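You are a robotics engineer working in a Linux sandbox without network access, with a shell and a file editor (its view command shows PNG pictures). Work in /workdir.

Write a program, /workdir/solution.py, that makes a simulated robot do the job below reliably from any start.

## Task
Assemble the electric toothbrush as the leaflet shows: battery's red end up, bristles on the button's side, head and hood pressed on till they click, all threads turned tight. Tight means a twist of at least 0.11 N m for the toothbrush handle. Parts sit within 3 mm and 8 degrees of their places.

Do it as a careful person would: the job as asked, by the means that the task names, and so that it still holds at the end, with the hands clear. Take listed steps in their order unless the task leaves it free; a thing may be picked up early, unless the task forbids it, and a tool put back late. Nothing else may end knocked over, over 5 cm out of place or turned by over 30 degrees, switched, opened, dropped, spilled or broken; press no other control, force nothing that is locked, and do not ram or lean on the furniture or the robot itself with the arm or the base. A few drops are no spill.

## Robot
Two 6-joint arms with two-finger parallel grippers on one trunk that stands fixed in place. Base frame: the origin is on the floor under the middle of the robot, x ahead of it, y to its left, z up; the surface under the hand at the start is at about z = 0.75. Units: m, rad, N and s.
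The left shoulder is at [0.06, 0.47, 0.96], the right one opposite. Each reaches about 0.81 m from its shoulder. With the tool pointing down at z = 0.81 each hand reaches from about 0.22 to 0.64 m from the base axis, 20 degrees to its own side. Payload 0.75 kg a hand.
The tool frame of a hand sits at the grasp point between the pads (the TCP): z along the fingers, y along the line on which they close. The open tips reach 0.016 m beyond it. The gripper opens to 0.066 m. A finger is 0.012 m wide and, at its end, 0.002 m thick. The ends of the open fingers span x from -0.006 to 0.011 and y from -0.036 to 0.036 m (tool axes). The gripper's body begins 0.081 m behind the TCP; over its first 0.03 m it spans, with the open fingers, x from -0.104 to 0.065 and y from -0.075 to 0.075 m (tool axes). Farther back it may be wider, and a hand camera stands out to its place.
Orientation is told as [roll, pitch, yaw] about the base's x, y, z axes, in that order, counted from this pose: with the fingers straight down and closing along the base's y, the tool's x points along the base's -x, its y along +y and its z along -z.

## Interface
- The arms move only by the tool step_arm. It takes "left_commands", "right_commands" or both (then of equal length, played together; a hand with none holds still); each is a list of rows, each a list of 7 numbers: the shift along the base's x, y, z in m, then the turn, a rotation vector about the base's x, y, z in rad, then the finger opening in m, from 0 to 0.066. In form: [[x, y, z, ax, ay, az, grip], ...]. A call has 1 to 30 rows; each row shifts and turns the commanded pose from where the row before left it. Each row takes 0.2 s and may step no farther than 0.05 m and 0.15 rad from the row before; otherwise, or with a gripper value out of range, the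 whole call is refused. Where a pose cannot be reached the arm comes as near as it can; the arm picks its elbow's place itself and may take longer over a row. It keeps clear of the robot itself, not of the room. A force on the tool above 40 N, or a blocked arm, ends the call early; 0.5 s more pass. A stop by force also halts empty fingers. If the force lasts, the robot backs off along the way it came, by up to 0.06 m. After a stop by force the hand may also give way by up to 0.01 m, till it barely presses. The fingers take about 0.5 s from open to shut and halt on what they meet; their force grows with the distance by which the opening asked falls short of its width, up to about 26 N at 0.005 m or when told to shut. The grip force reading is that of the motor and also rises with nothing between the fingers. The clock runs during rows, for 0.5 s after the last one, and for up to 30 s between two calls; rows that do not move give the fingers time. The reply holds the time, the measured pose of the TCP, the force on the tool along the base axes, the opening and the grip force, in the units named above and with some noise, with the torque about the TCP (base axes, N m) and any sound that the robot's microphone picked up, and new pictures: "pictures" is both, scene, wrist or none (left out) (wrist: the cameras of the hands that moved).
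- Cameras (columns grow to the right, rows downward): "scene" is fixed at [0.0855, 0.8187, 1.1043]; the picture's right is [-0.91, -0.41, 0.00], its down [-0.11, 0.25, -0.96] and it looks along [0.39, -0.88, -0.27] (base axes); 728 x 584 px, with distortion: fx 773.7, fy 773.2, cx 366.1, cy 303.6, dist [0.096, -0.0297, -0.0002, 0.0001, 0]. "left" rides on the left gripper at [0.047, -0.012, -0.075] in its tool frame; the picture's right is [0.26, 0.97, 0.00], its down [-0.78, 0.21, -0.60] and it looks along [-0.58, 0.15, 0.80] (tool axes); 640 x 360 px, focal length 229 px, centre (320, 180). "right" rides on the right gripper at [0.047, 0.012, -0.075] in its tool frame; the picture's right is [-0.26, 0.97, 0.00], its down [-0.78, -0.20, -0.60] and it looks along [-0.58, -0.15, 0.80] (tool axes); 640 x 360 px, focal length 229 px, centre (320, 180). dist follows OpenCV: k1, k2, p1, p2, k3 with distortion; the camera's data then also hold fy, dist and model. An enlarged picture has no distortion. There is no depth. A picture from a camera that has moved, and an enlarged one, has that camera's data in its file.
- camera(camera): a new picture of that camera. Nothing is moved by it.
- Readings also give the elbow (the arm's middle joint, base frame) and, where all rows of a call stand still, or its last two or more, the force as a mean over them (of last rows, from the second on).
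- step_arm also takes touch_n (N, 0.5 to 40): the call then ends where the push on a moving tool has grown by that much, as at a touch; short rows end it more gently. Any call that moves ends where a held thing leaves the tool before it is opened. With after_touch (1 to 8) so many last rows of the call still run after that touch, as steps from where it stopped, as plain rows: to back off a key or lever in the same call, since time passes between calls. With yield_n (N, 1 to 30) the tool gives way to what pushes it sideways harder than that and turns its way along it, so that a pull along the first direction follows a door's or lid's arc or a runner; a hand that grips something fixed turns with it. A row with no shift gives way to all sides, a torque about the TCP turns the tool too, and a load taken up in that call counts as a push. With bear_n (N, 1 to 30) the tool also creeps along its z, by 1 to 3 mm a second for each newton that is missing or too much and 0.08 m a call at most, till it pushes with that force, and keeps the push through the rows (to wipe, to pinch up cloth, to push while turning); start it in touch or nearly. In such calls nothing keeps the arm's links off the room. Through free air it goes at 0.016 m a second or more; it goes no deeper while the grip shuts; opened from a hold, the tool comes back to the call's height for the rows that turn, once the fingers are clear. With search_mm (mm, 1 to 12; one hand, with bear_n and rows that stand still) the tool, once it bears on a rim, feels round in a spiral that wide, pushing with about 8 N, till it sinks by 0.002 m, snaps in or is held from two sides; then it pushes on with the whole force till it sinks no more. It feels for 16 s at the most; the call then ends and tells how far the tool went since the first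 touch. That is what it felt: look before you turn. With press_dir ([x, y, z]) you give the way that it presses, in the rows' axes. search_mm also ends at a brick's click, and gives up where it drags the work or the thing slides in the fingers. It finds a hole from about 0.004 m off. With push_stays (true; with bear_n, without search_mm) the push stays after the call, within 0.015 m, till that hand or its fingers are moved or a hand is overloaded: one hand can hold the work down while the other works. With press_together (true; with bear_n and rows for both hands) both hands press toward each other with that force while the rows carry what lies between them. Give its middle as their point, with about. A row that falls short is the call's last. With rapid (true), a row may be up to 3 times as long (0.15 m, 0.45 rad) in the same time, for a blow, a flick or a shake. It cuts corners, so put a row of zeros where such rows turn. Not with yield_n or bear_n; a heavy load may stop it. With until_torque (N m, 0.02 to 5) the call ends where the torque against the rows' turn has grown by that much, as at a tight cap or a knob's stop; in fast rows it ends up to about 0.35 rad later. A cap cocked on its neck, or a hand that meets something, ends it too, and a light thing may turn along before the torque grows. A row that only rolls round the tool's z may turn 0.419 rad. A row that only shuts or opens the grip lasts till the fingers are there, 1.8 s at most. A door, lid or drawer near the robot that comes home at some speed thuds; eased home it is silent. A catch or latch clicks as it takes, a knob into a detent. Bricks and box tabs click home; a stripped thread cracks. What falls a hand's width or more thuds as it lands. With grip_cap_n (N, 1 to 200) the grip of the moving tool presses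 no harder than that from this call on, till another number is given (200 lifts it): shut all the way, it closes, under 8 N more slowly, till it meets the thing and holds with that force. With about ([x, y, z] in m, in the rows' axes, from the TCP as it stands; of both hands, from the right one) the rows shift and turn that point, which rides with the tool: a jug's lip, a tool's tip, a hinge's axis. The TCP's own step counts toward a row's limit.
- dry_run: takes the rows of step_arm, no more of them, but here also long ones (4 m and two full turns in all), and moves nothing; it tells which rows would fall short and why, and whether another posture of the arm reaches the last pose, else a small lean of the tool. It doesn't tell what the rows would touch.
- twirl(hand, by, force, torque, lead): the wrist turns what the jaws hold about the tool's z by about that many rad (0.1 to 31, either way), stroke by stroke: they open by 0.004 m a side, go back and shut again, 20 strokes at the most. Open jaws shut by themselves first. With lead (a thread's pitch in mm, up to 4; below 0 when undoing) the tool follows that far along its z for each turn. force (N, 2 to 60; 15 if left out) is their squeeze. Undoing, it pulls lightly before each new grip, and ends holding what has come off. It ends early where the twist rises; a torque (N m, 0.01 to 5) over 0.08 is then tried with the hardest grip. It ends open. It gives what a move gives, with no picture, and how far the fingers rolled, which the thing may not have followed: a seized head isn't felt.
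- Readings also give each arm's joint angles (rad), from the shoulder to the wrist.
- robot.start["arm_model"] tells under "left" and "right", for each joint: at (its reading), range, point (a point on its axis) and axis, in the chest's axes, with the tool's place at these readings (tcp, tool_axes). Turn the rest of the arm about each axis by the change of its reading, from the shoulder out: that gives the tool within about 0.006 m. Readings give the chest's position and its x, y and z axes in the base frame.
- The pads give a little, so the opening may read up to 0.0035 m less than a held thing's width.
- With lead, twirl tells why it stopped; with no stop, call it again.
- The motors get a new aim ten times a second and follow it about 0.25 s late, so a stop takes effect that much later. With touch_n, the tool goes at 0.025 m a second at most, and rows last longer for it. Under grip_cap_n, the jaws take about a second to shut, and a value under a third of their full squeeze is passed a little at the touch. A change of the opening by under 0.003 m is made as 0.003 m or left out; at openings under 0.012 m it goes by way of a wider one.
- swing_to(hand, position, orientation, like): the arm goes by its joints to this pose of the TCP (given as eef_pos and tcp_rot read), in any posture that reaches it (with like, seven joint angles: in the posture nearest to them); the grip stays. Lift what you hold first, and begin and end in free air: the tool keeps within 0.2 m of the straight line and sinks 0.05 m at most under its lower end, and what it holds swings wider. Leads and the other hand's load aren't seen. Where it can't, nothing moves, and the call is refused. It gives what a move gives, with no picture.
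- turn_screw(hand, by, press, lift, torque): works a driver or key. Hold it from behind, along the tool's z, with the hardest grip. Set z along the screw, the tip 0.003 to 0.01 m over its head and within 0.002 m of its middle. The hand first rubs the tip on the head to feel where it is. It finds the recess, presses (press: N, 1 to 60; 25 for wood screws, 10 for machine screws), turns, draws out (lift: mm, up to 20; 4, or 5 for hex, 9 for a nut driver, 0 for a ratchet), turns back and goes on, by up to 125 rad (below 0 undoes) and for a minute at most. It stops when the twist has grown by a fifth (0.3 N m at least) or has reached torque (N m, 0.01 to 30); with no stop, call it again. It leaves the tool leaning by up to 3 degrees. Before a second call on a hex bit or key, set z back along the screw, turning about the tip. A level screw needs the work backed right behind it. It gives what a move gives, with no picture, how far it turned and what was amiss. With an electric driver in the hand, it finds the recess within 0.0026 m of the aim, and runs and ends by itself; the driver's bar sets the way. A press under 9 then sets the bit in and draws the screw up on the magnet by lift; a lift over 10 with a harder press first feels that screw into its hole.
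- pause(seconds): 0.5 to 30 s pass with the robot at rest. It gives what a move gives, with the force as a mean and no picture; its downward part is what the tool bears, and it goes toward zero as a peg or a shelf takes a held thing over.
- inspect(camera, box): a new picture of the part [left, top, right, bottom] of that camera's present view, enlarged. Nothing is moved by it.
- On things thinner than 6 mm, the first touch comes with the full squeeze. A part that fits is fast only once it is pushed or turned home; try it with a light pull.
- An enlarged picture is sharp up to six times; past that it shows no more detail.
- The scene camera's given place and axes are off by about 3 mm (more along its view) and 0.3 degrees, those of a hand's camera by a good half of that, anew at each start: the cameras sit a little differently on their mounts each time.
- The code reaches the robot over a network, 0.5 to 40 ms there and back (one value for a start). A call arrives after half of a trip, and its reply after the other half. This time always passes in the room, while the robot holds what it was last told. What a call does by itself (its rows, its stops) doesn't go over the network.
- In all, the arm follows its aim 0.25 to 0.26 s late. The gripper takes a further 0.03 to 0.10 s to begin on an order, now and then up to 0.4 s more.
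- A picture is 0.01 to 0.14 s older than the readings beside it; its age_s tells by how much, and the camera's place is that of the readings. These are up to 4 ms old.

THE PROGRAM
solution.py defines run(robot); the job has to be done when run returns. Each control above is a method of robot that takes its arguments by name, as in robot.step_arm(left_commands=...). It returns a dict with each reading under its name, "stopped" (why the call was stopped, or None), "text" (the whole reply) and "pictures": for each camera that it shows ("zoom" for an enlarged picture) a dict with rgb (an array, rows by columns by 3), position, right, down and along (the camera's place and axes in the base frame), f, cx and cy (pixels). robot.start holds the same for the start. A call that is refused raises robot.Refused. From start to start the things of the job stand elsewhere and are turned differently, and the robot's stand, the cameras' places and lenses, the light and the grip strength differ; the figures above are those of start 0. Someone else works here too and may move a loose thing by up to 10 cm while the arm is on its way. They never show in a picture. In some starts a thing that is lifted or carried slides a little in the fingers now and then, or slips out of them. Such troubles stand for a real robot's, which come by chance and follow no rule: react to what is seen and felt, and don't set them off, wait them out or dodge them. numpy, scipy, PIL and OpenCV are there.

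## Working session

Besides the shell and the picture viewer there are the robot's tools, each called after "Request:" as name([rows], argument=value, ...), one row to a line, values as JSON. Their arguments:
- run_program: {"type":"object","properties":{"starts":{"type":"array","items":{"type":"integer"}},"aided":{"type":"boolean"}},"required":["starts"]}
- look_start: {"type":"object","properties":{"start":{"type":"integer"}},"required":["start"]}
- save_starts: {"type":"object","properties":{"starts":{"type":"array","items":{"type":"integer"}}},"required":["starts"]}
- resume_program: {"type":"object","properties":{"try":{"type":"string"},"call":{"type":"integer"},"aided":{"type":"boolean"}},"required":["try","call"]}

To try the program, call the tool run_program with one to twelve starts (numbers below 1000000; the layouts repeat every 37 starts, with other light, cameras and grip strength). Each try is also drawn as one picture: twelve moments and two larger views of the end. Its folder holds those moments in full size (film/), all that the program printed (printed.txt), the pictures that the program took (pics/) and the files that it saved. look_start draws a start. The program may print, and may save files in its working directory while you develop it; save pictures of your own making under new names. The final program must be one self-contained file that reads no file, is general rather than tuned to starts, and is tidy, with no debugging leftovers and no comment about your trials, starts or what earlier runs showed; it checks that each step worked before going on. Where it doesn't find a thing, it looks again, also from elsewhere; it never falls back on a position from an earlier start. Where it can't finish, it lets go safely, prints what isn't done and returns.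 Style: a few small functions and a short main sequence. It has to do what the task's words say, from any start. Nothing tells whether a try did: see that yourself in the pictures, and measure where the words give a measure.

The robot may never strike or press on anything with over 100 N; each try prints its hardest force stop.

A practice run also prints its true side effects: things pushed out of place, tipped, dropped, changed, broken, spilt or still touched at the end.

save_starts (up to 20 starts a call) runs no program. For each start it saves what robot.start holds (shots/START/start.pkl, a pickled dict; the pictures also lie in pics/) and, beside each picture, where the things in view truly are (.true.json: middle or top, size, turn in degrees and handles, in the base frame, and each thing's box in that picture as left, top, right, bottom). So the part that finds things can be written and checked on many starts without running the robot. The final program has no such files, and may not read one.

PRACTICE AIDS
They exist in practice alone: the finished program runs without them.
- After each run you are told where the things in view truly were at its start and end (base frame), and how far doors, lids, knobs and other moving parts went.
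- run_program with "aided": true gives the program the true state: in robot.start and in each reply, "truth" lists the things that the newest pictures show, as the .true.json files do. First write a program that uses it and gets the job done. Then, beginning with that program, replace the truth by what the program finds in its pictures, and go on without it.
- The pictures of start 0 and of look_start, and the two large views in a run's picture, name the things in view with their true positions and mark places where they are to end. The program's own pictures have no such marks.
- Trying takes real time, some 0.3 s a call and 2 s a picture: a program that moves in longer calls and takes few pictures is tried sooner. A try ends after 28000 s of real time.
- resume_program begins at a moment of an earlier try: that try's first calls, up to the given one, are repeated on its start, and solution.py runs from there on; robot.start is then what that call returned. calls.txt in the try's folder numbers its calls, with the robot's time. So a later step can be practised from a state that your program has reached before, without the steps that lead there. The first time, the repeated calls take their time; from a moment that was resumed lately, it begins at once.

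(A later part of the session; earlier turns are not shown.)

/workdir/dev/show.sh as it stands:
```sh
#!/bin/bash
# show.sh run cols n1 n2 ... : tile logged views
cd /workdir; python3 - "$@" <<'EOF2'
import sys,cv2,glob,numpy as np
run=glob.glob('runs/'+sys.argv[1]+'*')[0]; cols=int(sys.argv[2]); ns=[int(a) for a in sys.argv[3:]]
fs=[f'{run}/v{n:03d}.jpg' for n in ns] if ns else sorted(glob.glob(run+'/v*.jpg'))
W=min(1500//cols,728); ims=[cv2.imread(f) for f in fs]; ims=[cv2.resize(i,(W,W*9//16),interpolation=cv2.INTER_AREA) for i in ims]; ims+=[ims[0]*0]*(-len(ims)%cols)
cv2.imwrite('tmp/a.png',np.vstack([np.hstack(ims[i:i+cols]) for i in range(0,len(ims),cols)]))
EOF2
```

```bash
cd /workdir && cat src/l_build.py src/m_main.py
```

```text
# ----------------------------------------------------- building the toothbrush

BUTTON = np.array([0, -13.8, 76.5]) * MM
SCREWED_HOME, PITCH, TIGHT = 24, 2.5, 0.22


def joint_region(bench, name, T):
    """Points round the lower end of a part at T and round the toothbrush below it."""
    stack = bench.shapes["foot"]
    low = min(spot(T)[2] - DESK, stack.height) - 35 * MM - 0.7 * SHAPES[name].height
    return np.vstack([envelope(SHAPES[name], T, high=65 * MM), envelope(stack, bench.at["foot"], low)])


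def stand_by(bench, arm, name, T, near=0.2):
    """Let the other hand's camera watch a part at T and the toothbrush, from the side."""
    own = unit(across(place(arm.T, arm.mount[:3, 3]) - spot(bench.at["foot"]), Z))
    front = -bench.at["foot"][:3, 1] * (name == "head")
    bench.watch(bench.other(arm), joint_region(bench, name, T), near, near + 0.13,
                lambda d: (unit(d) @ front - 4 * norm(d) - 2 * unit(d)[:, 2] ** 2
                           - 3 * np.abs(np.abs(unit(across(d, Z)) @ own) - 0.45)), ["foot"])


def see_joint(bench, arm, name, part):
    """Fit a part and the toothbrush together, in both hands' pictures. Gives the part's support."""
    for _ in range(2):
        part.T, base = part.expected, resting(bench, "foot", bench.at["foot"], 2, 0.1)
        views = [bench.picture(a, joint_region(bench, name, part.T)) for a in (arm, bench.other(arm))]
        if None in views:
            raise Mishap("the toothbrush is out of sight")
        supports = match(views, [part, base])
        if supports[1] > 0.27 and views[0].support > 0.25:
            break
        LOG('misfit', name, views[0], [part, base], [*supports, views[0].support])
    else:
        raise Mishap("the toothbrush is not where it was")
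    if name == "head":
        respin(views, part, 24)
    for view in views:
        LOG('joint', name, view, [part, base], supports, **({} if view is views[0] else dict(change=offset(part.T, part.expected, part.about) * np.repeat([1e3, 1 / DEG], 3), off=(spot(part.T) - spot(base.T)) * 1e3, tilt=part.T[:2, 2] / DEG, spin=rotvec((inv(base.T) @ part.T)[:3, :3])[2] / DEG)))
    arm.trust(views[0])
    bench.at["foot"] = base.T
    if name == "head":
        any(find_button(bench, view) for view in views)
    return supports[0]


def measure(bench, arm):
    """See how the held part stands to the toothbrush."""
    for _ in range(2):
        part = held(bench, arm, 1.5)
        if see_joint(bench, arm, arm.load, part) > 0.25:
            arm.hold = inv(arm.T) @ part.T
            return
        check_load(bench, arm)
    raise Mishap(f"the {arm.load} is not to be seen in the hand")


def on_toothbrush(bench, T):
    """How high (mm) a part at T is on the toothbrush, or None if it is not on it."""
    x, y, z = spot(inv(bench.at["foot"]) @ T)
    if np.hypot(x, y) < 8 * MM and 0 < z < bench.shapes["foot"].height and T[2, 2] > 0.9:
        return z / MM


def tip_height(arm):
    return (spot(arm.T @ arm.hold)[2] - DESK) / MM


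def over_axis(bench, arm, height):
    """The tool's pose that has the held part upright on the toothbrush's axis; the hood makes way for the bristles."""
    aside = -3 * Y * (arm.load == "hood" and height > 140)
    return tool_for(arm, bench.at["foot"] @ pose((aside + height * Z) * MM))


def misalignment(bench, arm, height):
    """How far the held part's lower end is off the toothbrush's axis (mm), and how far it is turned amiss (degrees)."""
    T, tip = over_axis(bench, arm, height), spot(arm.hold)
    return norm(arm.miss(T, tip)[:2]) / MM, norm(offset(T, arm.T, tip)[3:] * (1, 1, 0.7)) / DEG


def hover(bench, arm, height):
    """Bring the held part's lower end down to this height over the toothbrush, by sight."""
    for _ in range(5):
        measure(bench, arm)
        if max(misalignment(bench, arm, height)) < 1.8 and abs(tip_height(arm) - height) < 4:
            return
        arm.approach(over_axis(bench, arm, height), spot(arm.hold), -Z, 2 * MM)


def sink(bench, arm, height):
    """Lower the held part to this height, more firmly while it is seen to be centred. Tells whether it got there."""
    for give in (6, 8, 10):
        arm.advance(over_axis(bench, arm, height), spot(arm.hold), -Z, 2.5 * MM, give * MM, 1.1 * MM)
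        measure(bench, arm)
        aside, askew = misalignment(bench, arm, height)
        if arm.clicked or tip_height(arm) < height + 2.7:
            return arm.clicked or arm.load != "head" or askew < 3
        if aside > 1.2:
            break
    return False


def thread_on(bench, arm):
    """Get the held part down onto the toothbrush, from stop to stop; where it catches, lift it and aim anew."""
    first, *stops = PARTS[arm.load].stops
    for _ in range(6):
        if on_toothbrush(bench, arm.T @ arm.hold) is None:
            hover(bench, arm, first)
        else:
            measure(bench, arm)
        if all(tip_height(arm) < height or sink(bench, arm, height) for height in stops):
            return
        LOG('caught', arm.load, at=tip_height(arm), amiss=misalignment(bench, arm, 0))
        rise(arm, (first + 10 - tip_height(arm)) * MM)
    raise Mishap(f"the {arm.load} does not go on")


def press_home(arm):
    """Press the held part down, harder and harder, till it clicks."""
    T, part, force = arm.T, PARTS[arm.load], 6
    while not arm.clicked and force <= part.press and tip_height(arm) > part.seat - 8:
        before = tip_height(arm)
        arm.steer(arm.bear(arm.reach(moved(T, Z * (arm.T - T)[2, 3])) + arm.sag, force, spot(arm.hold)))
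        LOG('press', arm.load, f=force, tip=tip_height(arm), F=arm.reply[arm.side + '_force'], gap=arm.gap * 1e3, side=(arm.T - T)[:2, 3] * 1e3)
        force += 3 * (tip_height(arm) > before - 1)


def see_seat(bench, arm, name, height):
    """The pose of a part that is expected on the toothbrush at about this height."""
    T = bench.at["foot"] @ lift(height)
    part = Guess(T, spot(T), (1.5, 1.5, 3, 1, 1, 4), SHAPES[name])
    if see_joint(bench, arm, name, part) < 0.25 or on_toothbrush(bench, part.T) is None:
        raise Mishap(f"the {name} is not on the toothbrush")
    return part.T


def clasp(bench, arm, height, roll):
    """The tool's pose on the toothbrush's axis with the fingers straight down, and the wrist at this roll."""
    T = pose(spot(bench.at["foot"], height * MM), TOOL_DOWN)
    return spun(T, roll - arm.mirror * arm.reach(T, 1)[5])


def wrist_arm(bench):
    return min(bench.free_arms(), key=lambda arm: screwing_effort(arm, spot(bench.at["foot"])))


def go_above(bench, arm, roll):
    arm.fingers(opening("handle"))
    bench.travel(arm, arm.reach(clasp(bench, arm, 155, roll), 1))


def grip_handle(bench, arm):
    """Grip the handle from above, clear of its button."""
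    T = clasp(bench, arm, bench.built["handle"] + 80, arm.mirror * arm.q[5])
    arm.approach(T, PAD * Z, -Z, 1.5 * MM)
    LOG('clasp', '', miss=arm.miss(T, PAD * Z) * 1e3, tilt=arm.T[:2, 2] / DEG)
    shut_on(arm, "handle")
    if arm.gap < 21.5 * MM:
        raise Mishap("the handle is gripped amiss")


def twist_handle(bench, arm, by, force):
    """Grip the handle, push it down with this force and turn it."""
    grip_handle(bench, arm)
    arm.steer(arm.push(force) + ROLL * arm.mirror * by)
    LOG('twisted', '', F=arm.reply[arm.side + '_force'], z=(arm.T[2, 3] - DESK) * 1e3)
    let_go(arm, 16)


def see_handle(bench, arm):
    """Note how high the handle sits on the foot. Gives how far (mm) it has yet to go down."""
    height = bench.built.pop("handle")
    bench.note_seat("foot", 0)
    try:
        height = max(on_toothbrush(bench, see_seat(bench, arm, "handle", height)), SCREWED_HOME)
    finally:
        bench.note_seat("handle", height)
    return height - SCREWED_HOME


def screw_down(bench):
    """Screw the handle down, pushing so that the desk holds the foot."""
    arm, force, left = wrist_arm(bench), 20, np.inf
    go_above(bench, arm, -2.6)
    stand_by(bench, arm, "handle", bench.at["foot"] @ lift(60), near=0.28)
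    for _ in range(7):
        before, left = left, see_handle(bench, arm)
        if left < 0.5 or before < 1.5 and left < 1.2:
            return bench.note_seat("handle", SCREWED_HOME)
        force = min(force + 5 * (before - left < 1), 30)
        twist_handle(bench, arm, min(2 * np.pi * left / PITCH + 1.2, 5.2), force)
        go_above(bench, arm, -2.6 if left > 1.5 else -1)
    raise Mishap("the handle does not screw down")


def side_grips(bench, arm, poses):
    """The tool's poses for a level grip on the foot at each of its poses, and their efforts."""
    tools = spun(poses[..., None, None, :, :], SPINS[::2]) @ inv(holding(np.array([90, -90]) * DEG, 12, 6))[:, None]
    tools = tools.reshape(*poses.shape[:-2], -1, 4, 4)
    return tools, effort(bench, arm, "foot", tools, 0)


def meeting_posture(bench, arm):
    """A posture that holds the toothbrush up, over the desk, where the other hand can get at its foot."""
    here, points = spot(bench.at["foot"]), bench.area(0.05)
    points = np.vstack([here, points[surely_on_desk(bench, points, 0)]])
    points = np.vstack([points + Z * height * MM for height in (90, 125)])
    q = from_above(arm, points, SCREWED_HOME + 80, -1)
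    easiest = np.sort(np.minimum(side_grips(bench, bench.other(arm), pose(points))[1], 5))[:, :4]
    cost = awkwardness(q) + easiest.mean(1) + 5 * norm(points - here)
    cost[~(bench.clearance(arm, q, WIDE, ["foot"]) > 0.02) | (bench.room(points, ["foot"]) < 0.04)] = np.inf
    LOG('meet', '', cost=cost.min(), at=points[cost.argmin()], here=here)
    if not cost.min() < 6:
        raise Mishap("there is no room to hold the toothbrush with both hands")
    return q[cost.argmin()]


def grip_foot(bench, arm):
    """Let the other hand grip the foot of the toothbrush that this arm holds up."""
    helper = bench.other(arm)
    tools, cost = side_grips(bench, helper, arm.T @ arm.hold)
    q = postures(helper, tools)[0]
    cost[~(bench.between_arms(helper, q) > 0)] = np.inf
    best = cost.argmin()
    if np.isinf(cost[best]):
        raise Mishap("the other hand cannot get at the foot")
    hold = inv(tools[best]) @ arm.T @ arm.hold
    helper.fingers(52 * MM)
    bench.travel(helper, helper.reach(tools[best] @ lift(-STAND_OFF / MM), np.sign(q[best, 4])))
    body = held(bench, arm, 3)
    view = bench.picture(helper, envelope(body.shape, body.T, high=70 * MM))
    support = 0 if view is None else match([view], [body])[0]
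    LOG('foot', '', view, [body], support, change=offset(body.T, body.expected, body.about) * np.repeat([1e3, 1 / DEG], 3))
    if support < FAIR:
        raise Mishap("the toothbrush is not to be seen in the hand")
    helper.trust(view)
    arm.hold, T = inv(arm.T) @ body.T, body.T @ inv(hold)
    helper.approach(T, spot(hold, 12 * MM), T[:3, 2], 1.5 * MM)
    helper.fingers(0)
    LOG('footgrip', '', miss=helper.miss(T, spot(hold, 12 * MM)) * 1e3, gap=helper.gap * 1e3)
    if not 26 * MM < helper.gap < 36 * MM:
        raise Mishap("the fingers missed the foot")


def wrench(arm, idle):
    """Turn the handle in small steps till it takes the twist that is sought, beyond that of the idle wrist."""
    twists = [0]
    for _ in range(70):
        twists.append(arm.twist(0.02 if twists[-1] > 0.07 else 0.05, 1) - idle)
        if np.mean(twists[-2:]) > TIGHT:
            LOG('tight', '', twists, idle=idle)
            return
    raise Mishap("the handle does not get tight")


def tighten(bench):
    """Lift the toothbrush, hold its foot with the other hand, turn the handle tight and stand it down again."""
    arm, site = wrist_arm(bench), bench.at["foot"]
    meeting = meeting_posture(bench, arm)
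    go_above(bench, arm, -1)
    look_at(bench, arm, "foot")
    grip_handle(bench, arm)
    take_over(bench, arm, "foot")
    rise(arm, 40 * MM)
    bench.travel(arm, meeting)
    idle = arm.twist(0.3, 8)
    try:
        grip_foot(bench, arm)
        KEEP(bench, 'both')
        wrench(arm, idle)
    finally:
        let_go(bench.other(arm), 22)
    put_down(bench, arm, site)


def find_button(bench, view):
    """Tells whether the view shows the whole button; if so, the foot's -y is made to point to it."""
    base = spot(bench.at["foot"])
    sides = bearing(view.T[:3, 3] - base) + np.arange(-62, 63) * DEG
    points = base + norm(BUTTON[:2]) * heading(sides)[:, None] + Z * (BUTTON[2] + np.arange(-6, 7)[:, None] * MM)
    u, v, seen = view.pixels(view.project(points))
    redness = view.tone[v, u, 1] / view.tone[v, u, 0]
    teal = (seen & (redness < np.percentile(redness, 75) - 0.1)).sum(1)
    side = sides @ teal / max(teal.sum(), 1)
    LOG('button', '', count=teal.sum(), width=(teal > 3).sum(), at=side / DEG, off=(side - sides[62]) / DEG)
    near = np.abs(sides - side) < 25 * DEG
    whole = 400 < teal.sum() < min(700, 1.1 * teal[near].sum()) and abs(side - sides[62]) < 38 * DEG and seen[near].all()
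    if whole:
        bench.at["foot"] = pose(base, spin(Z, side + np.pi / 2))
    return whole


def turn_button(bench, side):
    """Turn the toothbrush on the desk till its button points to this side."""
    arm = wrist_arm(bench)
    for roll in (0, 1.05, -1.05, 2.1, -2.1, 2.8):
        go_above(bench, arm, roll)
        if find_button(bench, look_at(bench, arm, "foot")):
            break
    else:
        raise Mishap("the button is not to be seen")
    by = wrap(bearing(-bench.at["foot"][:3, 1]) - side)
    if abs(by) > 10 * DEG:
        go_above(bench, arm, -by / 2)
        look_at(bench, arm, "foot")
        twist_handle(bench, arm, by, -np.inf)
        bench.at["foot"] = spun(bench.at["foot"], -by)


def see_button(bench, front):
    """Look at the toothbrush from this side to see exactly where its button points. Tells whether it points there."""
    arm = min(bench.free_arms(), key=lambda arm: angle(across(arm.shoulder - spot(bench.at["foot"]), Z), front))
    region = envelope(bench.shapes["foot"], bench.at["foot"], 40 * MM, 110 * MM)
    bench.watch(arm, region, 0.14, 0.26, lambda d: 5 * unit(across(d, Z)) @ front + unit(d) @ front, ["foot"])
    return find_button(bench, look_at(bench, arm, "foot")) and angle(-bench.at["foot"][:3, 1], front) < 20 * DEG


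def face_button(bench, arm, hold):
    """Turn the button to where the bristles of a head in this hold go best; with the head in hand, only check it."""
    T, height = goal_on_toothbrush(bench, "head")
    fronts = -spun(T, SPINS)[:, :3, 1]
    cost = np.minimum(effort(bench, arm, "head", spun(T, SPINS) @ inv(hold), height), 9) + 2 * np.maximum(fronts[:, 0], 0)
    front = fronts[0 if arm.load else sum(np.roll(cost, k) for k in (-1, 0, 0, 1)).argmin()]
    for _ in range(3):
        if not arm.load:
            turn_button(bench, bearing(front))
        if see_button(bench, front):
            return
    raise Mishap("the button does not face the right way")


def fetch(bench, name):
    """Get a part into a hand and over the toothbrush. Gives that arm."""
    arm = bench.holder(name)
    arm, hold = (arm, arm.hold) if arm else plan_grip(bench, name)
    seated = not arm.load and on_toothbrush(bench, bench.at[name])
    if name == "head" and not seated:
        face_button(bench, arm, hold)
    if not arm.load:
        pick(bench, arm, name, hold)
        KEEP(bench, name + '_held')
        if not seated:
            rise(arm, 40 * MM)
    if not seated:
        T, height = goal_on_toothbrush(bench, name)
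        carry(bench, arm, spun(T, SPINS[:1 if name == "head" else None]), height)
        arm.clicked = bench.other(arm).clicked = False
    return arm


def accept(bench, arm, name):
    """Count a part that was left on the toothbrush as built in, if it sits in its place."""
    part = PARTS[name]
    bench.at[name] = bench.at["foot"] @ lift(part.seat)
    T = bench.at[name] = see_seat(bench, arm, name, part.seat)
    if on_toothbrush(bench, T) < part.seat + 2.5 and (arm.clicked or bench.other(arm).clicked or not part.press):
        del bench.at[name]
        bench.note_seat(name, part.seat)
        if name == "head" and angle(T[:3, 1], bench.at["foot"][:3, 1]) > 9 * DEG:
            raise Defeat("the head has clicked in with its bristles beside the button")


def fit_part(bench, name):
    """Put a part on the toothbrush, and see that it sits in its place."""
    for _ in range(3):
        if name in bench.built:
            return
        arm = fetch(bench, name)
        stand_by(bench, arm, name, bench.at["foot"] @ lift((PARTS[name].stops[0] + PARTS[name].seat) / 2))
        check_load(bench, arm)
        KEEP(bench, name + '_brought')
        thread_on(bench, arm)
        press_home(arm)
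        bench.at[name] = arm.T @ arm.hold
        let_go(arm, 22)
        accept(bench, arm, name)
    if name not in bench.built:
        raise Mishap(f"the {name} does not go home")


def place_foot(bench):
    """Stand the foot where both arms can work on it."""
    site = choose_site(bench)
    if site is not None:
        cost, arm, hold = choose_grip(bench, "foot", efforts(bench, "foot", bench.at["foot"]), efforts(bench, "foot", site))
        if np.isfinite(cost):
            move(bench, "foot", site, arm, hold)


# ------------------------------------------------------------------- the job

def withdraw(bench, arm):
    """Get a hand away from things after a mishap; it keeps a part that it still holds."""
    name = arm.load
    if name:
        arm.fingers(0)
        down = "foot" in bench.at and (on_toothbrush(bench, arm.T @ arm.hold) or np.inf) < PARTS[name].stops[-1] + 2.7
        if grips_it(arm, name) and not down:
            clear = 40 * MM if name == "foot" else bench.shapes["foot"].height + 25 * MM
            with contextlib.suppress(Mishap):
                rise(arm, np.clip(clear - tip_height(arm) * MM, MM, 0.12))
            return
        bench.at[name] = arm.T @ arm.hold
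    if name or bench.clearance(arm, arm.q, arm.gap) < 20 * MM:
        let_go(arm, 16)


def look_on_toothbrush(bench, name):
    """See whether a part has stayed on the toothbrush."""
    arm = wrist_arm(bench)
    T = bench.at[name] = bench.at["foot"] @ lift(PARTS[name].seat)
    bench.watch(arm, joint_region(bench, name, T), 0.18, 0.28, lambda d: -2 * unit(d)[:, 2], ["foot", name])
    stand_by(bench, arm, name, T)
    try:
        accept(bench, arm, name)
    except Mishap:
        del bench.at[name]


def take_stock(bench):
    """Find everything anew."""
    last = {name: T for name, T in bench.at.items() if name in HOMES}
    above = [name for name, T in last.items() if norm((spot(T) - spot(bench.at.get("foot", pose())))[:2]) < 12 * MM]
    views = survey(bench)
    SAVE(bench, views)
    for name in above:
        bench.unexplored = 0.04
        look_on_toothbrush(bench, name)
    likely = {}
    for name in SEARCH_ORDER:
        if name not in {**bench.built, **bench.at} and not bench.holder(name):
            likely[name] = places(bench, name, views, [last[name]] if name in last.keys() - above else [])
            bench.at.update(zip([name], likely[name]))
    bench.unexplored = 0
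    views.clear()
    for name, poses in likely.items():
        search(bench, name, poses)


def recover(bench, keep):
    """Get the hands clear, find everything anew, and put down what is held unless it is to be kept."""
    for arm in bench.arms:
        withdraw(bench, arm)
    take_stock(bench)
    for arm in bench.arms:
        if arm.load not in (None, keep):
            unload(bench, arm)
    if "handle" not in bench.built and not any(arm.load for arm in bench.arms):
        place_foot(bench)


def persevere(bench, step, *names):
    """Do a step; after a mishap, take stock and try it again. Tells whether it got done."""
    for bench.mishaps in range(7):
        try:
            if bench.mishaps:
                recover(bench, keep=names[0] if names and bench.mishaps % 2 else None)
            step(bench, *names)
            return True
        except Defeat as defeat:
            print(f"Giving up: {defeat}")
            break
        except Exception as mishap:
            TRACE(bench, mishap)
            print(f"Mishap: {mishap}")
    return False


def clear_hands(bench):
    for arm in bench.arms:
        if arm.load:
            unload(bench, arm)
    park(bench)


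SEARCH_ORDER = ("ring", "battery", "handle", "head", "hood")
STEPS = [("finding the parts", take_stock), ("standing the foot", place_foot),
         ("putting the battery in", fit_part, "battery"), ("putting the handle on", fit_part, "handle"),
         ("screwing the handle down", screw_down), ("tightening the handle", tighten),
         ("putting the ring on", fit_part, "ring"),
         ("pressing the head on", fit_part, "head"), ("pressing the hood on", fit_part, "hood")]
```

```bash
cd /workdir && grep -v "adv " runs/052_start152/log.txt | cut -c1-260 | tail -50; ls runs/052_start152 | head -80
```

```text
20 load battery 0.2 change=[0.02,0.55,-0.24,0.46,0.06,-0.02]
21 joint battery [0.25, 0.65]
22 joint battery [0.25, 0.65] change=[0.5,-1.2,-11.4,-0.1,-0.4,-0.1] off=[0.4,-1.3,-0.4] tilt=[-0.12,0.31] spin=-8.5
23 load battery 0.33 change=[1.5,-0.4,10.9,4.7,6.1,-0.0]
   MISHAP @135 Mishap('the battery is not to be seen in the hand') fit_part:2085 thread_on:1824 <genexpr>:1824 sink:1807 measure:1768
   TRUTH mishap foot[500,146,768]y-79t0 battery[501,147,786]y-179t0 ring[489,-11,770]y-102t0 handle[444,366,771]y-78t92 head[476,-70,790]y-102t0 hood[590,-175,762]y-43t90
   [m136 @136 t=101 493MB]
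- landmark leaflet 0.43 at=[671.2,139.8,750.6]
- landmark boards [0.53, 0.58] at=[[475.8,302.2,750.0],[483.7,-69.1,749.6]]
- landmark foot 0.65 at=[504.6,149.2,749.8]
- find ring 0.52 at=[496.1,-10.6,769.4] axis=[0.0,-0.0,1.0]
- find handle 0.5 at=[451.1,366.4,769.1] axis=[1.0,0.09,-0.03]
- find handle 0.42 at=[605.2,-163.7,763.1] axis=[0.7,0.71,0.05]
- find handle 0.35 at=[420.3,363.9,769.0] axis=[-1.0,-0.06,-0.01]
- find handle 0.32 at=[588.0,-184.9,761.5] axis=[-0.7,-0.71,-0.01]
- find head 0.69 at=[483.6,-69.4,789.7] axis=[0.0,-0.0,1.0]
- find head 0.31 at=[445.4,347.1,763.1] axis=[0.99,0.1,0.01]
- find head 0.26 at=[611.4,-172.5,762.8] axis=[-0.54,-0.84,-0.08]
- find head 0.24 at=[593.8,-184.6,761.3] axis=[0.68,0.74,-0.02]
- find head 0.24 at=[591.2,-168.0,758.0] axis=[-0.75,-0.65,-0.15]
- find head 0.21 at=[610.8,-169.9,759.4] axis=[0.69,0.72,-0.05]
- find hood 0.68 at=[597.5,-173.6,762.2] axis=[0.69,0.73,0.0]
- find hood 0.64 at=[597.0,-174.2,761.8] axis=[-0.68,-0.73,-0.01]
- find hood 0.48 at=[583.4,-2.4,772.4] axis=[0.11,0.9,-0.41]
24 sight ring [0.71]
   MISHAP @158 Mishap('the right arm found no place to look from') recover:2157 take_stock:2150 search:1374 examine:1359 watch:1009 travel_to_any:1019
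   TRUTH mishap foot[498,148,768]y-78t0 battery[499,148,825]y-180t0 ring[489,-11,770]y-102t0 handle[444,366,771]y-78t92 head[476,-70,790]y-102t0 hood[590,-175,762]y-43t90
   [m159 @159 t=145 543MB]
- landmark leaflet 0.52 at=[670.8,139.4,750.5]
- landmark boards [0.49, 0.59] at=[[475.3,301.7,749.8],[482.8,-69.2,749.6]]
- landmark foot 0.64 at=[503.9,149.0,749.7]
- find ring 0.46 at=[495.5,-10.7,769.4] axis=[0.0,-0.0,1.0]
- find ring 0.19 at=[470.4,-127.6,761.7] axis=[-0.0,0.0,1.0]
- find handle 0.64 at=[449.1,367.3,770.5] axis=[1.0,0.08,-0.03]
- find handle 0.38 at=[605.0,-164.8,764.8] axis=[0.65,0.76,0.04]
- find handle 0.31 at=[587.9,-184.6,762.0] axis=[-0.7,-0.72,-0.02]
- find handle 0.18 at=[516.5,187.9,764.9] axis=[-0.4,-0.92,0.03]
- find handle 0.15 at=[475.4,266.4,811.4] axis=[0.0,-0.0,1.0]
- find head 0.65 at=[482.8,-69.3,789.7] axis=[0.0,-0.0,1.0]
- find head 0.41 at=[576.8,30.0,751.0] axis=[-0.14,0.99,0.01]
- find head 0.32 at=[573.1,69.1,753.8] axis=[-0.1,-0.97,-0.22]
- find head 0.3 at=[583.6,-176.8,757.4] axis=[0.6,0.8,-0.03]
- find head 0.28 at=[611.0,-171.5,764.8] axis=[-0.57,-0.83,-0.01]
- find head 0.25 at=[571.3,320.7,756.5] axis=[-0.15,-0.98,0.09]
- find hood 0.92 at=[596.9,-173.5,762.5] axis=[0.68,0.73,0.02]
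- find hood 0.65 at=[596.5,-174.1,762.0] axis=[-0.68,-0.73,-0.01]
25 sight ring [0.69]
   MISHAP @182 Mishap('the right arm found no place to look from') recover:2157 take_stock:2150 search:1374 examine:1359 watch:1009 travel_to_any:1019
   TRUTH mishap foot[498,148,768]y-78t0 battery[502,147,834]y-180t0 ring[489,-11,770]y-102t0 handle[444,366,771]y-78t92 head[476,-70,790]y-102t0 hood[590,-175,762]y-43t90
   [m183 @183 t=179 579MB]
calls.txt
film
film.png
keep_battery_brought.pkl
keep_battery_held.pkl
keep_m136.pkl
keep_m159.pkl
keep_m183.pkl
keep_s1.pkl
keep_s2.pkl
log.txt
pics
printed.txt
solution.py
v000.jpg
v000.pkl
v001.jpg
v001.pkl
v002.jpg
v002.pkl
v003.jpg
v003.pkl
v004.jpg
v004.pkl
v005.jpg
v005.pkl
v006.jpg
v006.pkl
v007.jpg
v007.pkl
v008.jpg
v008.pkl
v009.jpg
v009.pkl
v010.jpg
v010.pkl
v011.jpg
v011.pkl
v012.jpg
v012.pkl
v013.jpg
v013.pkl
v014.jpg
v014.pkl
v015.jpg
v015.pkl
v016.jpg
v016.pkl
v017.jpg
v017.pkl
v018.jpg
v018.pkl
v019.jpg
v019.pkl
v020.jpg
v020.pkl
v021.jpg
v021.pkl
v022.jpg
v022.pkl
v023.jpg
v023.pkl
v024.jpg
v024.pkl
v025.jpg
v025.pkl
views155.pkl
views179.pkl
views42.pkl
```

```bash
cd /workdir && grep -v "adv " runs/052_start120/log.txt | cut -c1-260 | awk '/grip ring/{p=1} p' | head -90
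```

```text
- grip ring cost=1.4 tilt=20.0 left=1.0 take=0.16
46 sight ring [0.65]
- grasp ring miss=[-0.36,0.16,0.15] turn=[0.27,0.47,0.15]
- gap ring gap=15.5 force=27.1
   [ring_held @380 t=122 482MB]
47 load ring 0.64 change=[0.1,-0.6,-2.1,-0.1,-0.5,0.0]
   [ring_brought @386 t=123 482MB]
48 joint ring [0.51, 0.59]
49 joint ring [0.51, 0.59] change=[0.1,-0.0,-1.0,-0.0,-0.1,0.0] off=[1.1,-0.3,159.4] tilt=[-0.77,0.82] spin=-59.8
50 joint ring [0.29, 0.57]
51 joint ring [0.29, 0.57] change=[0.1,0.1,-32.1,0.1,-0.1,0.0] off=[-0.0,0.9,107.7] tilt=[-0.31,-0.08] spin=-59.9
52 joint ring [0.18, 0.59]
53 joint ring [0.18, 0.59] change=[-2.8,3.4,-7.7,3.4,2.9,0.5] off=[-7.2,7.6,132.9] tilt=[2.6,-3.5] spin=-59.4
54 load ring 0.19 change=[-6.3,9.1,-7.8,6.5,4.7,1.3]
55 joint ring [0.17, 0.59]
56 joint ring [0.17, 0.59] change=[-3.0,3.6,-7.6,3.2,2.5,0.5] off=[-7.1,7.6,132.6] tilt=[2.1,-3.1] spin=-59.3
57 load ring 0.21 change=[-6.1,8.8,-6.4,9.4,6.4,1.4]
   MISHAP @413 Mishap('the ring is not to be seen in the hand') fit_part:2085 thread_on:1821 hover:1797 measure:1768
   TRUTH mishap foot[362,106,768]y118t0 ring[362,107,929]y-119t0 handle[362,106,828]y113t0 head[319,-63,790]y-91t0 hood[295,-106,770]y161t90
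   [m414 @414 t=132 482MB]
- landmark leaflet 0.41 at=[506.8,125.7,750.4]
- landmark boards [0.58, 0.59] at=[[309.6,279.6,750.4],[318.9,-60.4,750.0]]
- landmark foot 0.52 at=[362.7,109.7,750.4]
- find head 0.62 at=[318.4,-61.1,790.3] axis=[0.0,0.0,1.0]
- find head 0.32 at=[420.4,-303.8,754.8] axis=[0.01,1.0,0.03]
- find head 0.31 at=[335.8,210.9,754.1] axis=[0.89,0.45,0.1]
- find head 0.25 at=[361.0,-93.0,757.0] axis=[-0.15,-0.98,-0.09]
- find head 0.25 at=[296.2,-115.6,762.6] axis=[0.39,0.91,-0.1]
- find head 0.22 at=[381.6,88.6,754.5] axis=[-0.96,0.24,-0.12]
- find head 0.18 at=[333.7,322.7,752.1] axis=[0.54,-0.84,-0.02]
- find head 0.15 at=[355.5,-125.3,752.6] axis=[0.02,0.99,0.1]
- find hood 0.71 at=[293.1,-104.7,769.5] axis=[0.33,0.94,0.01]
- find hood 0.51 at=[292.9,-105.5,769.4] axis=[-0.34,-0.94,0.0]
- find hood 0.19 at=[189.6,597.7,792.0] axis=[0.0,-0.0,1.0]
- respin  [0.54, 0.44] by=0.0
58 sight head [0.54]
59 sight hood [0.66]
60 ends hood [0.67, 0.62]
61 sight hood [0.67]
62 ends hood [0.67, 0.59]
63 load ring 0.16 change=[-1.0,1.2,-0.0,1.0,0.8,-0.0]
   [ring_brought @449 t=181 584MB]
64 joint ring [0.07, 0.61]
65 joint ring [0.07, 0.61] change=[0.09,-0.12,0.01,0.01,-0.2,-0.0] off=[-1.6,-0.8,156.1] tilt=[0.12,-0.29] spin=-52.4
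66 load ring 0.19 change=[-1.9,1.5,-0.9,1.4,1.4,0.2]
67 joint ring [0.06, 0.61]
68 joint ring [0.06, 0.61] change=[-0.08,0.1,-0.21,-0.1,0.15,0.0] off=[-2.6,-0.5,154.7] tilt=[0.53,-0.29] spin=-52.5
69 load ring 0.19 change=[-1.8,1.6,-0.8,1.2,1.4,0.2]
   MISHAP @455 Mishap('the ring is not to be seen in the hand') fit_part:2085 thread_on:1821 hover:1797 measure:1768
   TRUTH mishap foot[362,106,768]y118t0 ring[361,104,945]y-112t1 handle[362,106,828]y113t0 head[319,-63,790]y-91t0 hood[295,-106,770]y161t90
   [m456 @456 t=186 584MB]
- landmark leaflet 0.45 at=[506.8,125.5,750.5]
- landmark boards [0.62, 0.61] at=[[309.4,279.0,750.2],[318.6,-60.8,749.9]]
- landmark foot 0.54 at=[362.3,109.2,750.3]
- find head 0.64 at=[318.7,-60.7,790.0] axis=[0.0,-0.0,1.0]
- find head 0.32 at=[338.8,211.3,755.7] axis=[-0.93,-0.34,-0.09]
- find head 0.31 at=[412.8,69.8,755.0] axis=[-0.21,-0.98,0.02]
- find head 0.31 at=[335.6,210.5,755.2] axis=[0.82,0.57,0.05]
- find head 0.27 at=[384.7,95.4,750.9] axis=[-1.0,0.02,-0.08]
- find head 0.27 at=[284.2,233.3,754.6] axis=[0.58,-0.81,-0.05]
- find head 0.24 at=[293.7,224.0,753.4] axis=[-0.45,0.89,0.01]
- find head 0.18 at=[206.9,-215.6,750.5] axis=[0.14,0.99,0.07]
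- find hood 0.77 at=[293.2,-104.2,769.5] axis=[0.33,0.94,0.01]
- find hood 0.56 at=[292.8,-105.3,769.5] axis=[-0.33,-0.94,-0.0]
- respin  [0.59, 0.44] by=3.0
70 sight head [0.59]
71 sight hood [0.63]
72 ends hood [0.63, 0.56]
73 sight hood [0.73]
74 ends hood [0.68, 0.56]
75 load ring 0.05 change=[1.0,0.1,-0.1,0.3,-1.4,-0.1]
- down ring miss=[0.1,0.3,3.2]
76 sight ring [0.0, 0.0, 0.0]
   MISHAP @508 Mishap('the ring is not where it was') recover:2160 unload:1658 put_down:1650 look_at:1550
   TRUTH mishap foot[362,106,768]y118t0 ring[259,72,754]y172t0 handle[362,106,828]y113t0 head[319,-63,790]y-91t0 hood[295,-106,770]y161t90
   [m509 @509 t=235 623MB]
```

```bash
cd /workdir && bash dev/show.sh 052_start120 3 47 48 49 50 51 52 53 54 55 && cp tmp/a.png tmp/b.png; grep -v "adv " runs/052_start152/log.txt | cut -c1-260 | head -60 | grep -v "^- find"; bash dev/show.sh 052_start152 3 15 16 17 18 19 20 21 22 23
```

```text
- landmark leaflet 0.54 at=[673.7,143.2,749.8]
- landmark boards [0.38, 0.56] at=[[477.3,304.1,749.8],[484.4,-63.5,749.7]]
- landmark foot 0.53 at=[506.9,153.0,749.9]
- landmark leaflet 0.37 at=[670.9,143.9,750.4]
- landmark boards [0.48, 0.61] at=[[475.6,304.3,749.8],[484.3,-67.7,749.4]]
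- landmark foot 0.54 at=[506.5,151.2,749.6]
0 sight ring [0.7]
1 sight battery [0.58]
2 sight handle [0.26, 0.12, 0.12]
3 sight handle [0.28, 0.13, 0.13]
- respin  [0.6, 0.48] by=0.0
4 sight head [0.6]
5 sight hood [0.29, 0.27, 0.42]
6 ends hood [0.52, 0.48]
7 sight hood [0.39, 0.41, 0.39]
8 ends hood [0.45, 0.4]
9 sight hood [0.3, 0.29, 0.3]
10 sight hood [0.28, 0.28, 0.27]
11 sight hood [0.15, 0.15, 0.27]
   TRUTH finding the parts foot[500,147,768]y-79t0 battery[448,220,775]y-171t0 ring[489,-11,770]y-102t0 handle[444,366,771]y-78t92 head[476,-70,790]y-102t0 hood[590,-175,762]y-43t90
   AT {'foot': [506, 151, 767], 'ring': [496, -11, 769], 'battery': [453, 223, 775], 'head': [483, -70, 789], 'hood': [585, -4, 774]}
   [s1 @74 t=91 493MB]
- site  here=[0.51,0.15,0.75] cost=0.7 best=[0.44,0.09,0.75] there=0.26
   TRUTH standing the foot foot[500,147,768]y-79t0 battery[448,220,775]y-171t0 ring[489,-11,770]y-102t0 handle[444,366,771]y-78t92 head[476,-70,790]y-102t0 hood[590,-175,762]y-43t90
   [s2 @75 t=92 493MB]
- grip battery cost=1.0 tilt=62.0 left=1.0 take=0.0
12 sight battery [0.6]
- grasp battery miss=[0.3,-0.6,1.3] turn=[-0.09,-0.07,0.21]
- gap battery gap=12.4 force=27.6
   [battery_held @90 t=93 493MB]
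13 load battery 0.65 change=[-1.3,1.1,-0.7,-0.0,-0.2,-0.0]
   [battery_brought @96 t=94 493MB]
14 joint battery [0.65, 0.63]
15 joint battery [0.65, 0.63] change=[0.5,-0.4,-1.7,-0.2,0.4,0.0] off=[-1.3,0.8,61.0] tilt=[0.21,0.07] spin=-8.0
16 joint battery [0.62, 0.63]
17 joint battery [0.62, 0.63] change=[0.8,-0.9,1.5,0.1,0.0,-0.0] off=[-1.0,-0.3,46.7] tilt=[-0.11,-0.02] spin=-8.3
18 joint battery [0.22, 0.64]
19 joint battery [0.22, 0.64] change=[-0.5,-0.8,-11.0,-0.1,-0.2,-0.0] off=[-1.4,-1.2,-0.2] tilt=[-0.01,0.15] spin=-8.4
20 load battery 0.2 change=[0.02,0.55,-0.24,0.46,0.06,-0.02]
21 joint battery [0.25, 0.65]
22 joint battery [0.25, 0.65] change=[0.5,-1.2,-11.4,-0.1,-0.4,-0.1] off=[0.4,-1.3,-0.4] tilt=[-0.12,0.31] spin=-8.5
23 load battery 0.33 change=[1.5,-0.4,10.9,4.7,6.1,-0.0]
   MISHAP @135 Mishap('the battery is not to be seen in the hand') fit_part:2085 thread_on:1824 <genexpr>:1824 sink:1807 measure:1768
```

View /workdir/tmp/b.png

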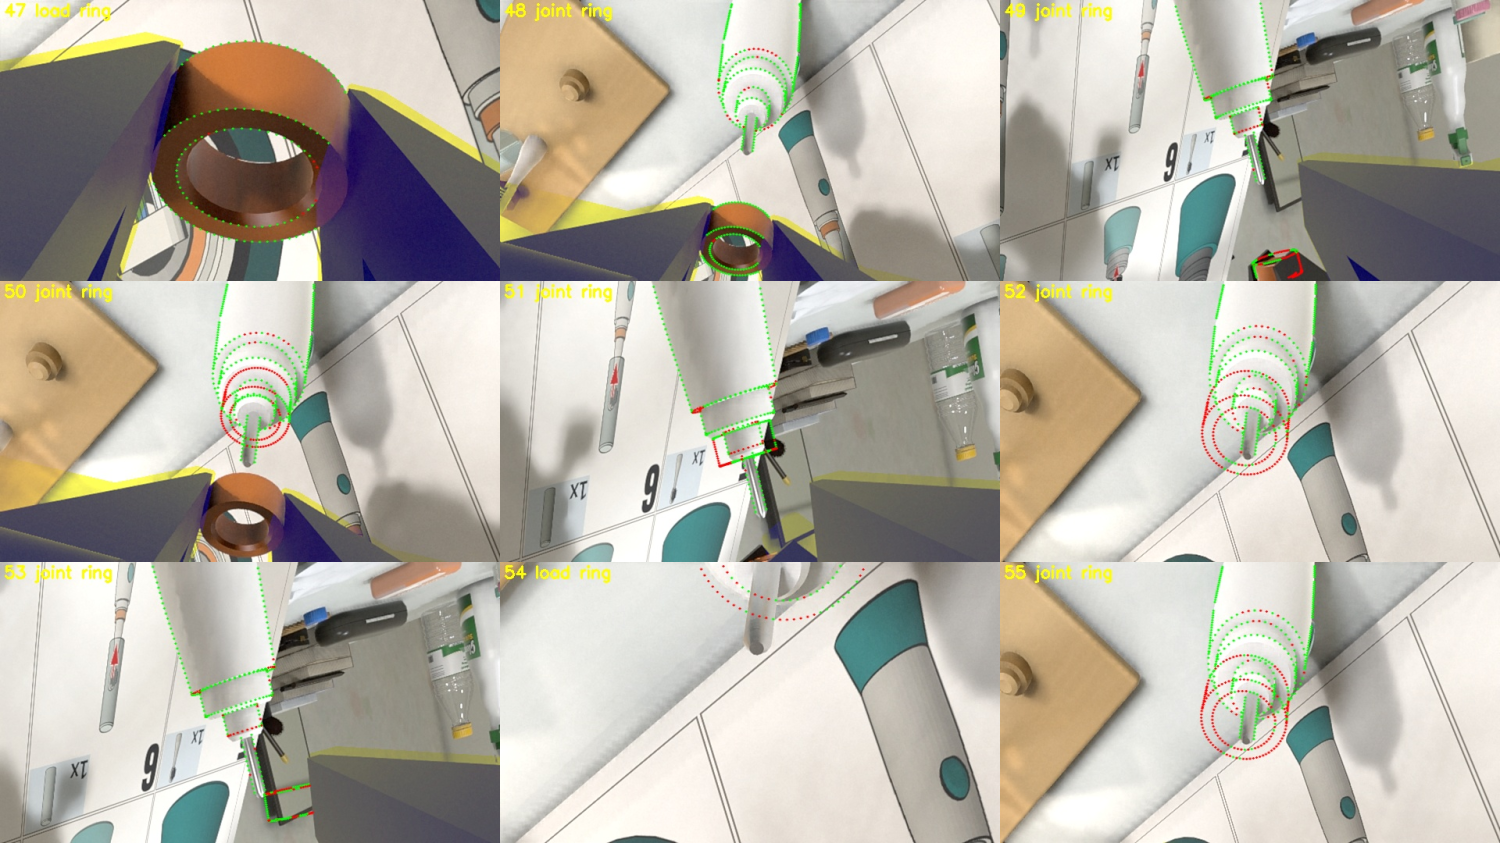

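View /workdir/tmp/a.png

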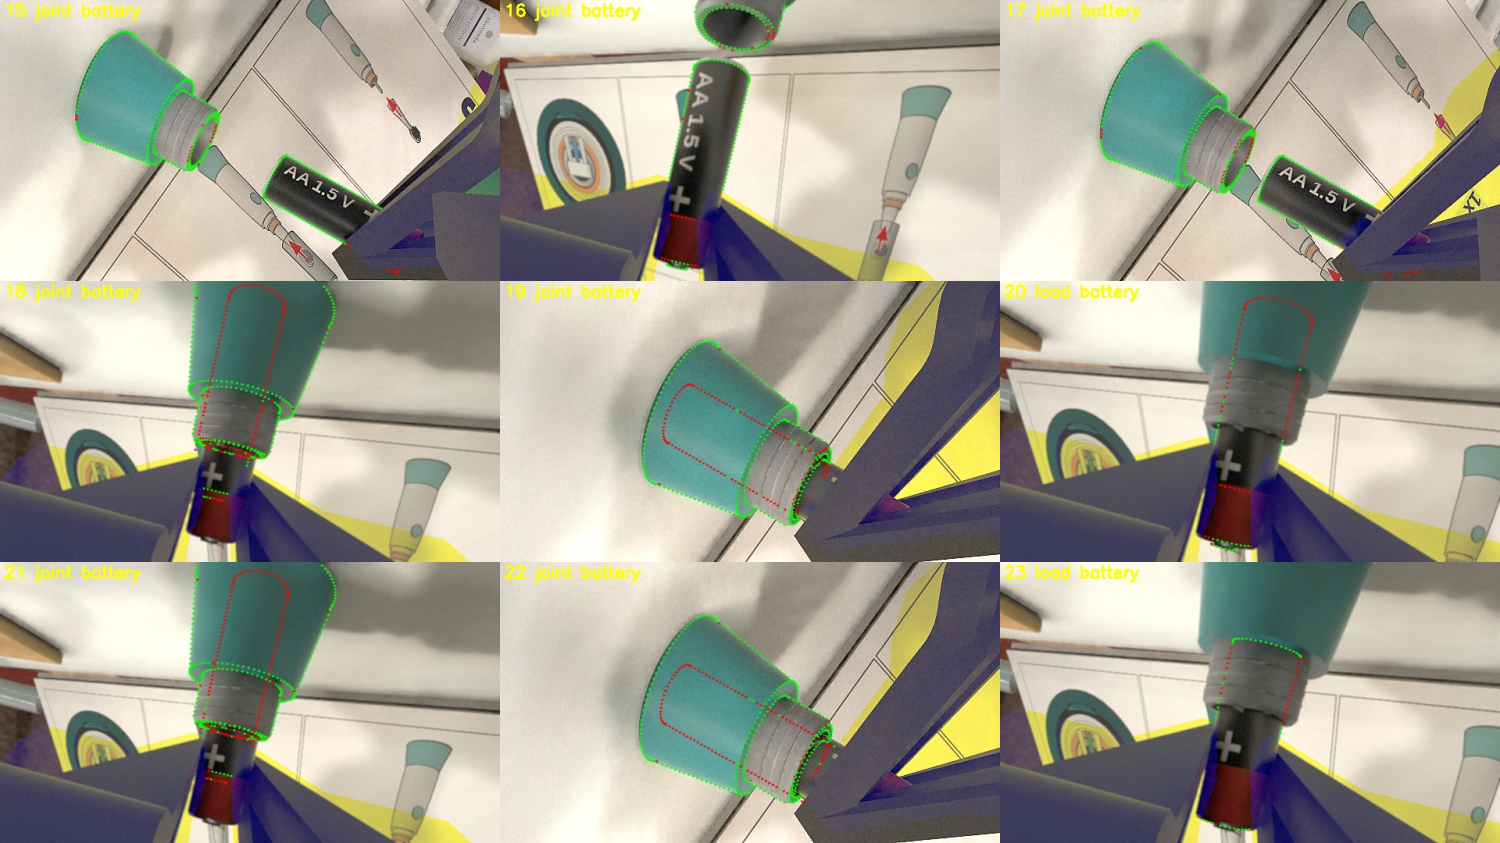

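```bash
cd /workdir && cat dev/x.sh dev/p.sh dev/t15.py dev/t16.py dev/off.py dev/ed.py; for d in runs/0[345]*; do echo -n "$d:$(grep -c ' joint ' $d/log.txt 2>/dev/null) "; done; du -sh runs; df -h . | tail -1
```

```text
#!/bin/bash
# run a dev script on top of the library
cd /workdir; cat src/[a-y]_*.py dev/dbg.py "$1" > tmp/_x.py; shift; python3 tmp/_x.py "$@"
#!/bin/bash
cd /workdir; cat src/[a-y]_*.py dev/dbg.py "$1" > tmp/_x.py; shift; export OMP_NUM_THREADS=1 OPENBLAS_NUM_THREADS=1
(python3 tmp/_x.py 0 "$@" > tmp/o0 2>&1 & python3 tmp/_x.py 1 "$@" > tmp/o1 2>&1; wait); cat tmp/o0 tmp/o1
run=glob.glob('runs/'+sys.argv[1]+'*')[0]; n=int(sys.argv[2])
(a,Ta),(b,Tb)=(pickle.load(open(f'{run}/v{k:03d}.pkl','rb')) for k in (n,n+1))
for trial in range(4):
    V=[thaw(a),thaw(b)]
    for v in V: v.T=v.expected
    if trial==0: print('sigma',np.sqrt(np.diag(V[0].root@V[0].root.T))*np.repeat([1e3,1/DEG],3))
    part=Guess(Ta[0][1],spot(Ta[0][1]),(1.5,1.5,3,1,1,4),SHAPES['handle']); base=Guess(Ta[1][1],spot(Ta[1][1]),(2,2,.3,.1,.1,.1),Group([(SHAPES['foot'],pose())],36,17.45))
    if trial>=2:
        G=Group([(part.shape,part.T),(base.shape,base.T)]); root=V[0].root; V[0].root=root*(trial-1); print('reg',register(V[0],G,pose(),3000)); V[0].root=root
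    s=match(V,[part,base]); print(s,[offset(v.T,v.expected,v.about)*np.repeat([1e3,1/DEG],3) for v in V],[[ (lambda t:round(t[0]/(t[1]+1),2))(edge_terms(v,x,[y],2)[2]) for x,y in((part,base),(base,part))] for v in V])
import re
ORDER=['foot','battery','handle','ring','head','hood']; SEAT=dict(foot=0,battery=6,handle=24,ring=107,head=115,hood=99)
def stack(name,screw):
    ns=ORDER[:ORDER.index(name)]; 
    if name!='handle' or screw: ns=[n for n in ns if n!='battery']
    return Group([(SHAPES[n],lift(SEAT[n])) for n in ns])
jobs=[]
for pat in sys.argv[2:]:
  for run in sorted(glob.glob('runs/'+pat+'*')):
    screw=False; k=0
    for l in open(run+'/log.txt'):
        if 'putting the handle on' in l: screw=True
        m=re.match(r'(\d+) joint (\w+) (\[.*?\]) change',l)
        if m and not (m[2]=='handle' and (k:=k+1)>12): jobs.append((run,int(m[1])-1,m[2],screw,m[3]))
for run,n,name,screw,old in jobs[int(sys.argv[1])::2]:
    (a,Ta),(b,Tb)=(pickle.load(open(f'{run}/v{k:03d}.pkl','rb')) for k in (n,n+1))
    V=[thaw(a),thaw(b)]
    part=Guess(Ta[0][1],spot(Ta[0][1]),(1.5,1.5,2,1,2,3),SHAPES[name]); base=Guess(Ta[1][1],spot(Ta[1][1]),(2,2,.3,.1,.1,.1),stack(name,screw))
    part.T,base.T=Ta[0][0],Ta[1][0]; adjust(V,[part,base],(2,)); o=[v.support for v in V]; oT=inv(base.T)@part.T; oV=inv(base.T)@V[0].T
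    for g in V+[part,base]: g.T=g.expected
    t0=time.time(); s=match(V,[part,base]); d=norm(spot(inv(base.T)@part.T)-spot(oT))*1e3; dv=norm(spot(inv(base.T)@V[0].T)-spot(oV))*1e3
    print(run[5:],n,name,old,np.round(s,2),'views',np.round(o,2),np.round([v.support for v in V],2),f'd={d:.1f} dv={dv:.1f} {time.time()-t0:.1f}s','<<<' if max(d,dv)>1 or min(v.support for v in V)<.33 else '')
class R: Refused=KeyError
def offline(path):
    d=pickle.load(open(path,'rb')); r=R(); r.start={}
    for a in d['arms']:
        s=a['side']; T=a['reading']; r.start.update({s+'_eef_pos':T[:3,3],s+'_tcp_rot':Rotation.from_matrix(T[:3,:3]@TOOL_DOWN).as_euler('xyz'),s+'_joint angles':np.insert(a['q'],2,0),s+'_finger_gap':a['gap']})
    return restore(r,path)
def sub(f,a,b,cnt=1):
    f='/workdir/src/'+f if '/' not in f else f
    s=open(f).read(); assert a in s,(f,a); open(f,'w').write(s.replace(a,b,cnt))
def cut(f,a,b,new):
    f='/workdir/src/'+f if '/' not in f else f
    s=open(f).read(); i=s.index(a); j=s.index(b,i) if b else len(s); open(f,'w').write(s[:i]+new+s[j:])
runs/030_start42:0 runs/031_start42:0 runs/032_start42:0 runs/033_start49: runs/034_start42:0 runs/035_start42:0 runs/036_start42: runs/037_start42:0 runs/038_start42:0 runs/039_start42: runs/039_start49: runs/040_start42:58 runs/040_start49:0 runs/041_start37:38 runs/041_start38:34 runs/041_start45:94 runs/041_start47:40 runs/041_start48:0 runs/041_start49:0 runs/042_start48:84 runs/042_start49:62 runs/042_start75:70 runs/042_start82:12 runs/043_start48:0 runs/044_start48: runs/045_start48:14 runs/046_start76:0 runs/046_start77:0 runs/046_start78:0 runs/046_start80:0 runs/049_start113:144 runs/049_start114:62 runs/049_start117:20 runs/049_start152:64 runs/050_start113:8 runs/051_start113:0 runs/052_start117:60 runs/052_start118:58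 runs/052_start120:42 runs/052_start152:8 4.9G	runs
/dev/vda        252G  6.7G   75G   9% /
```

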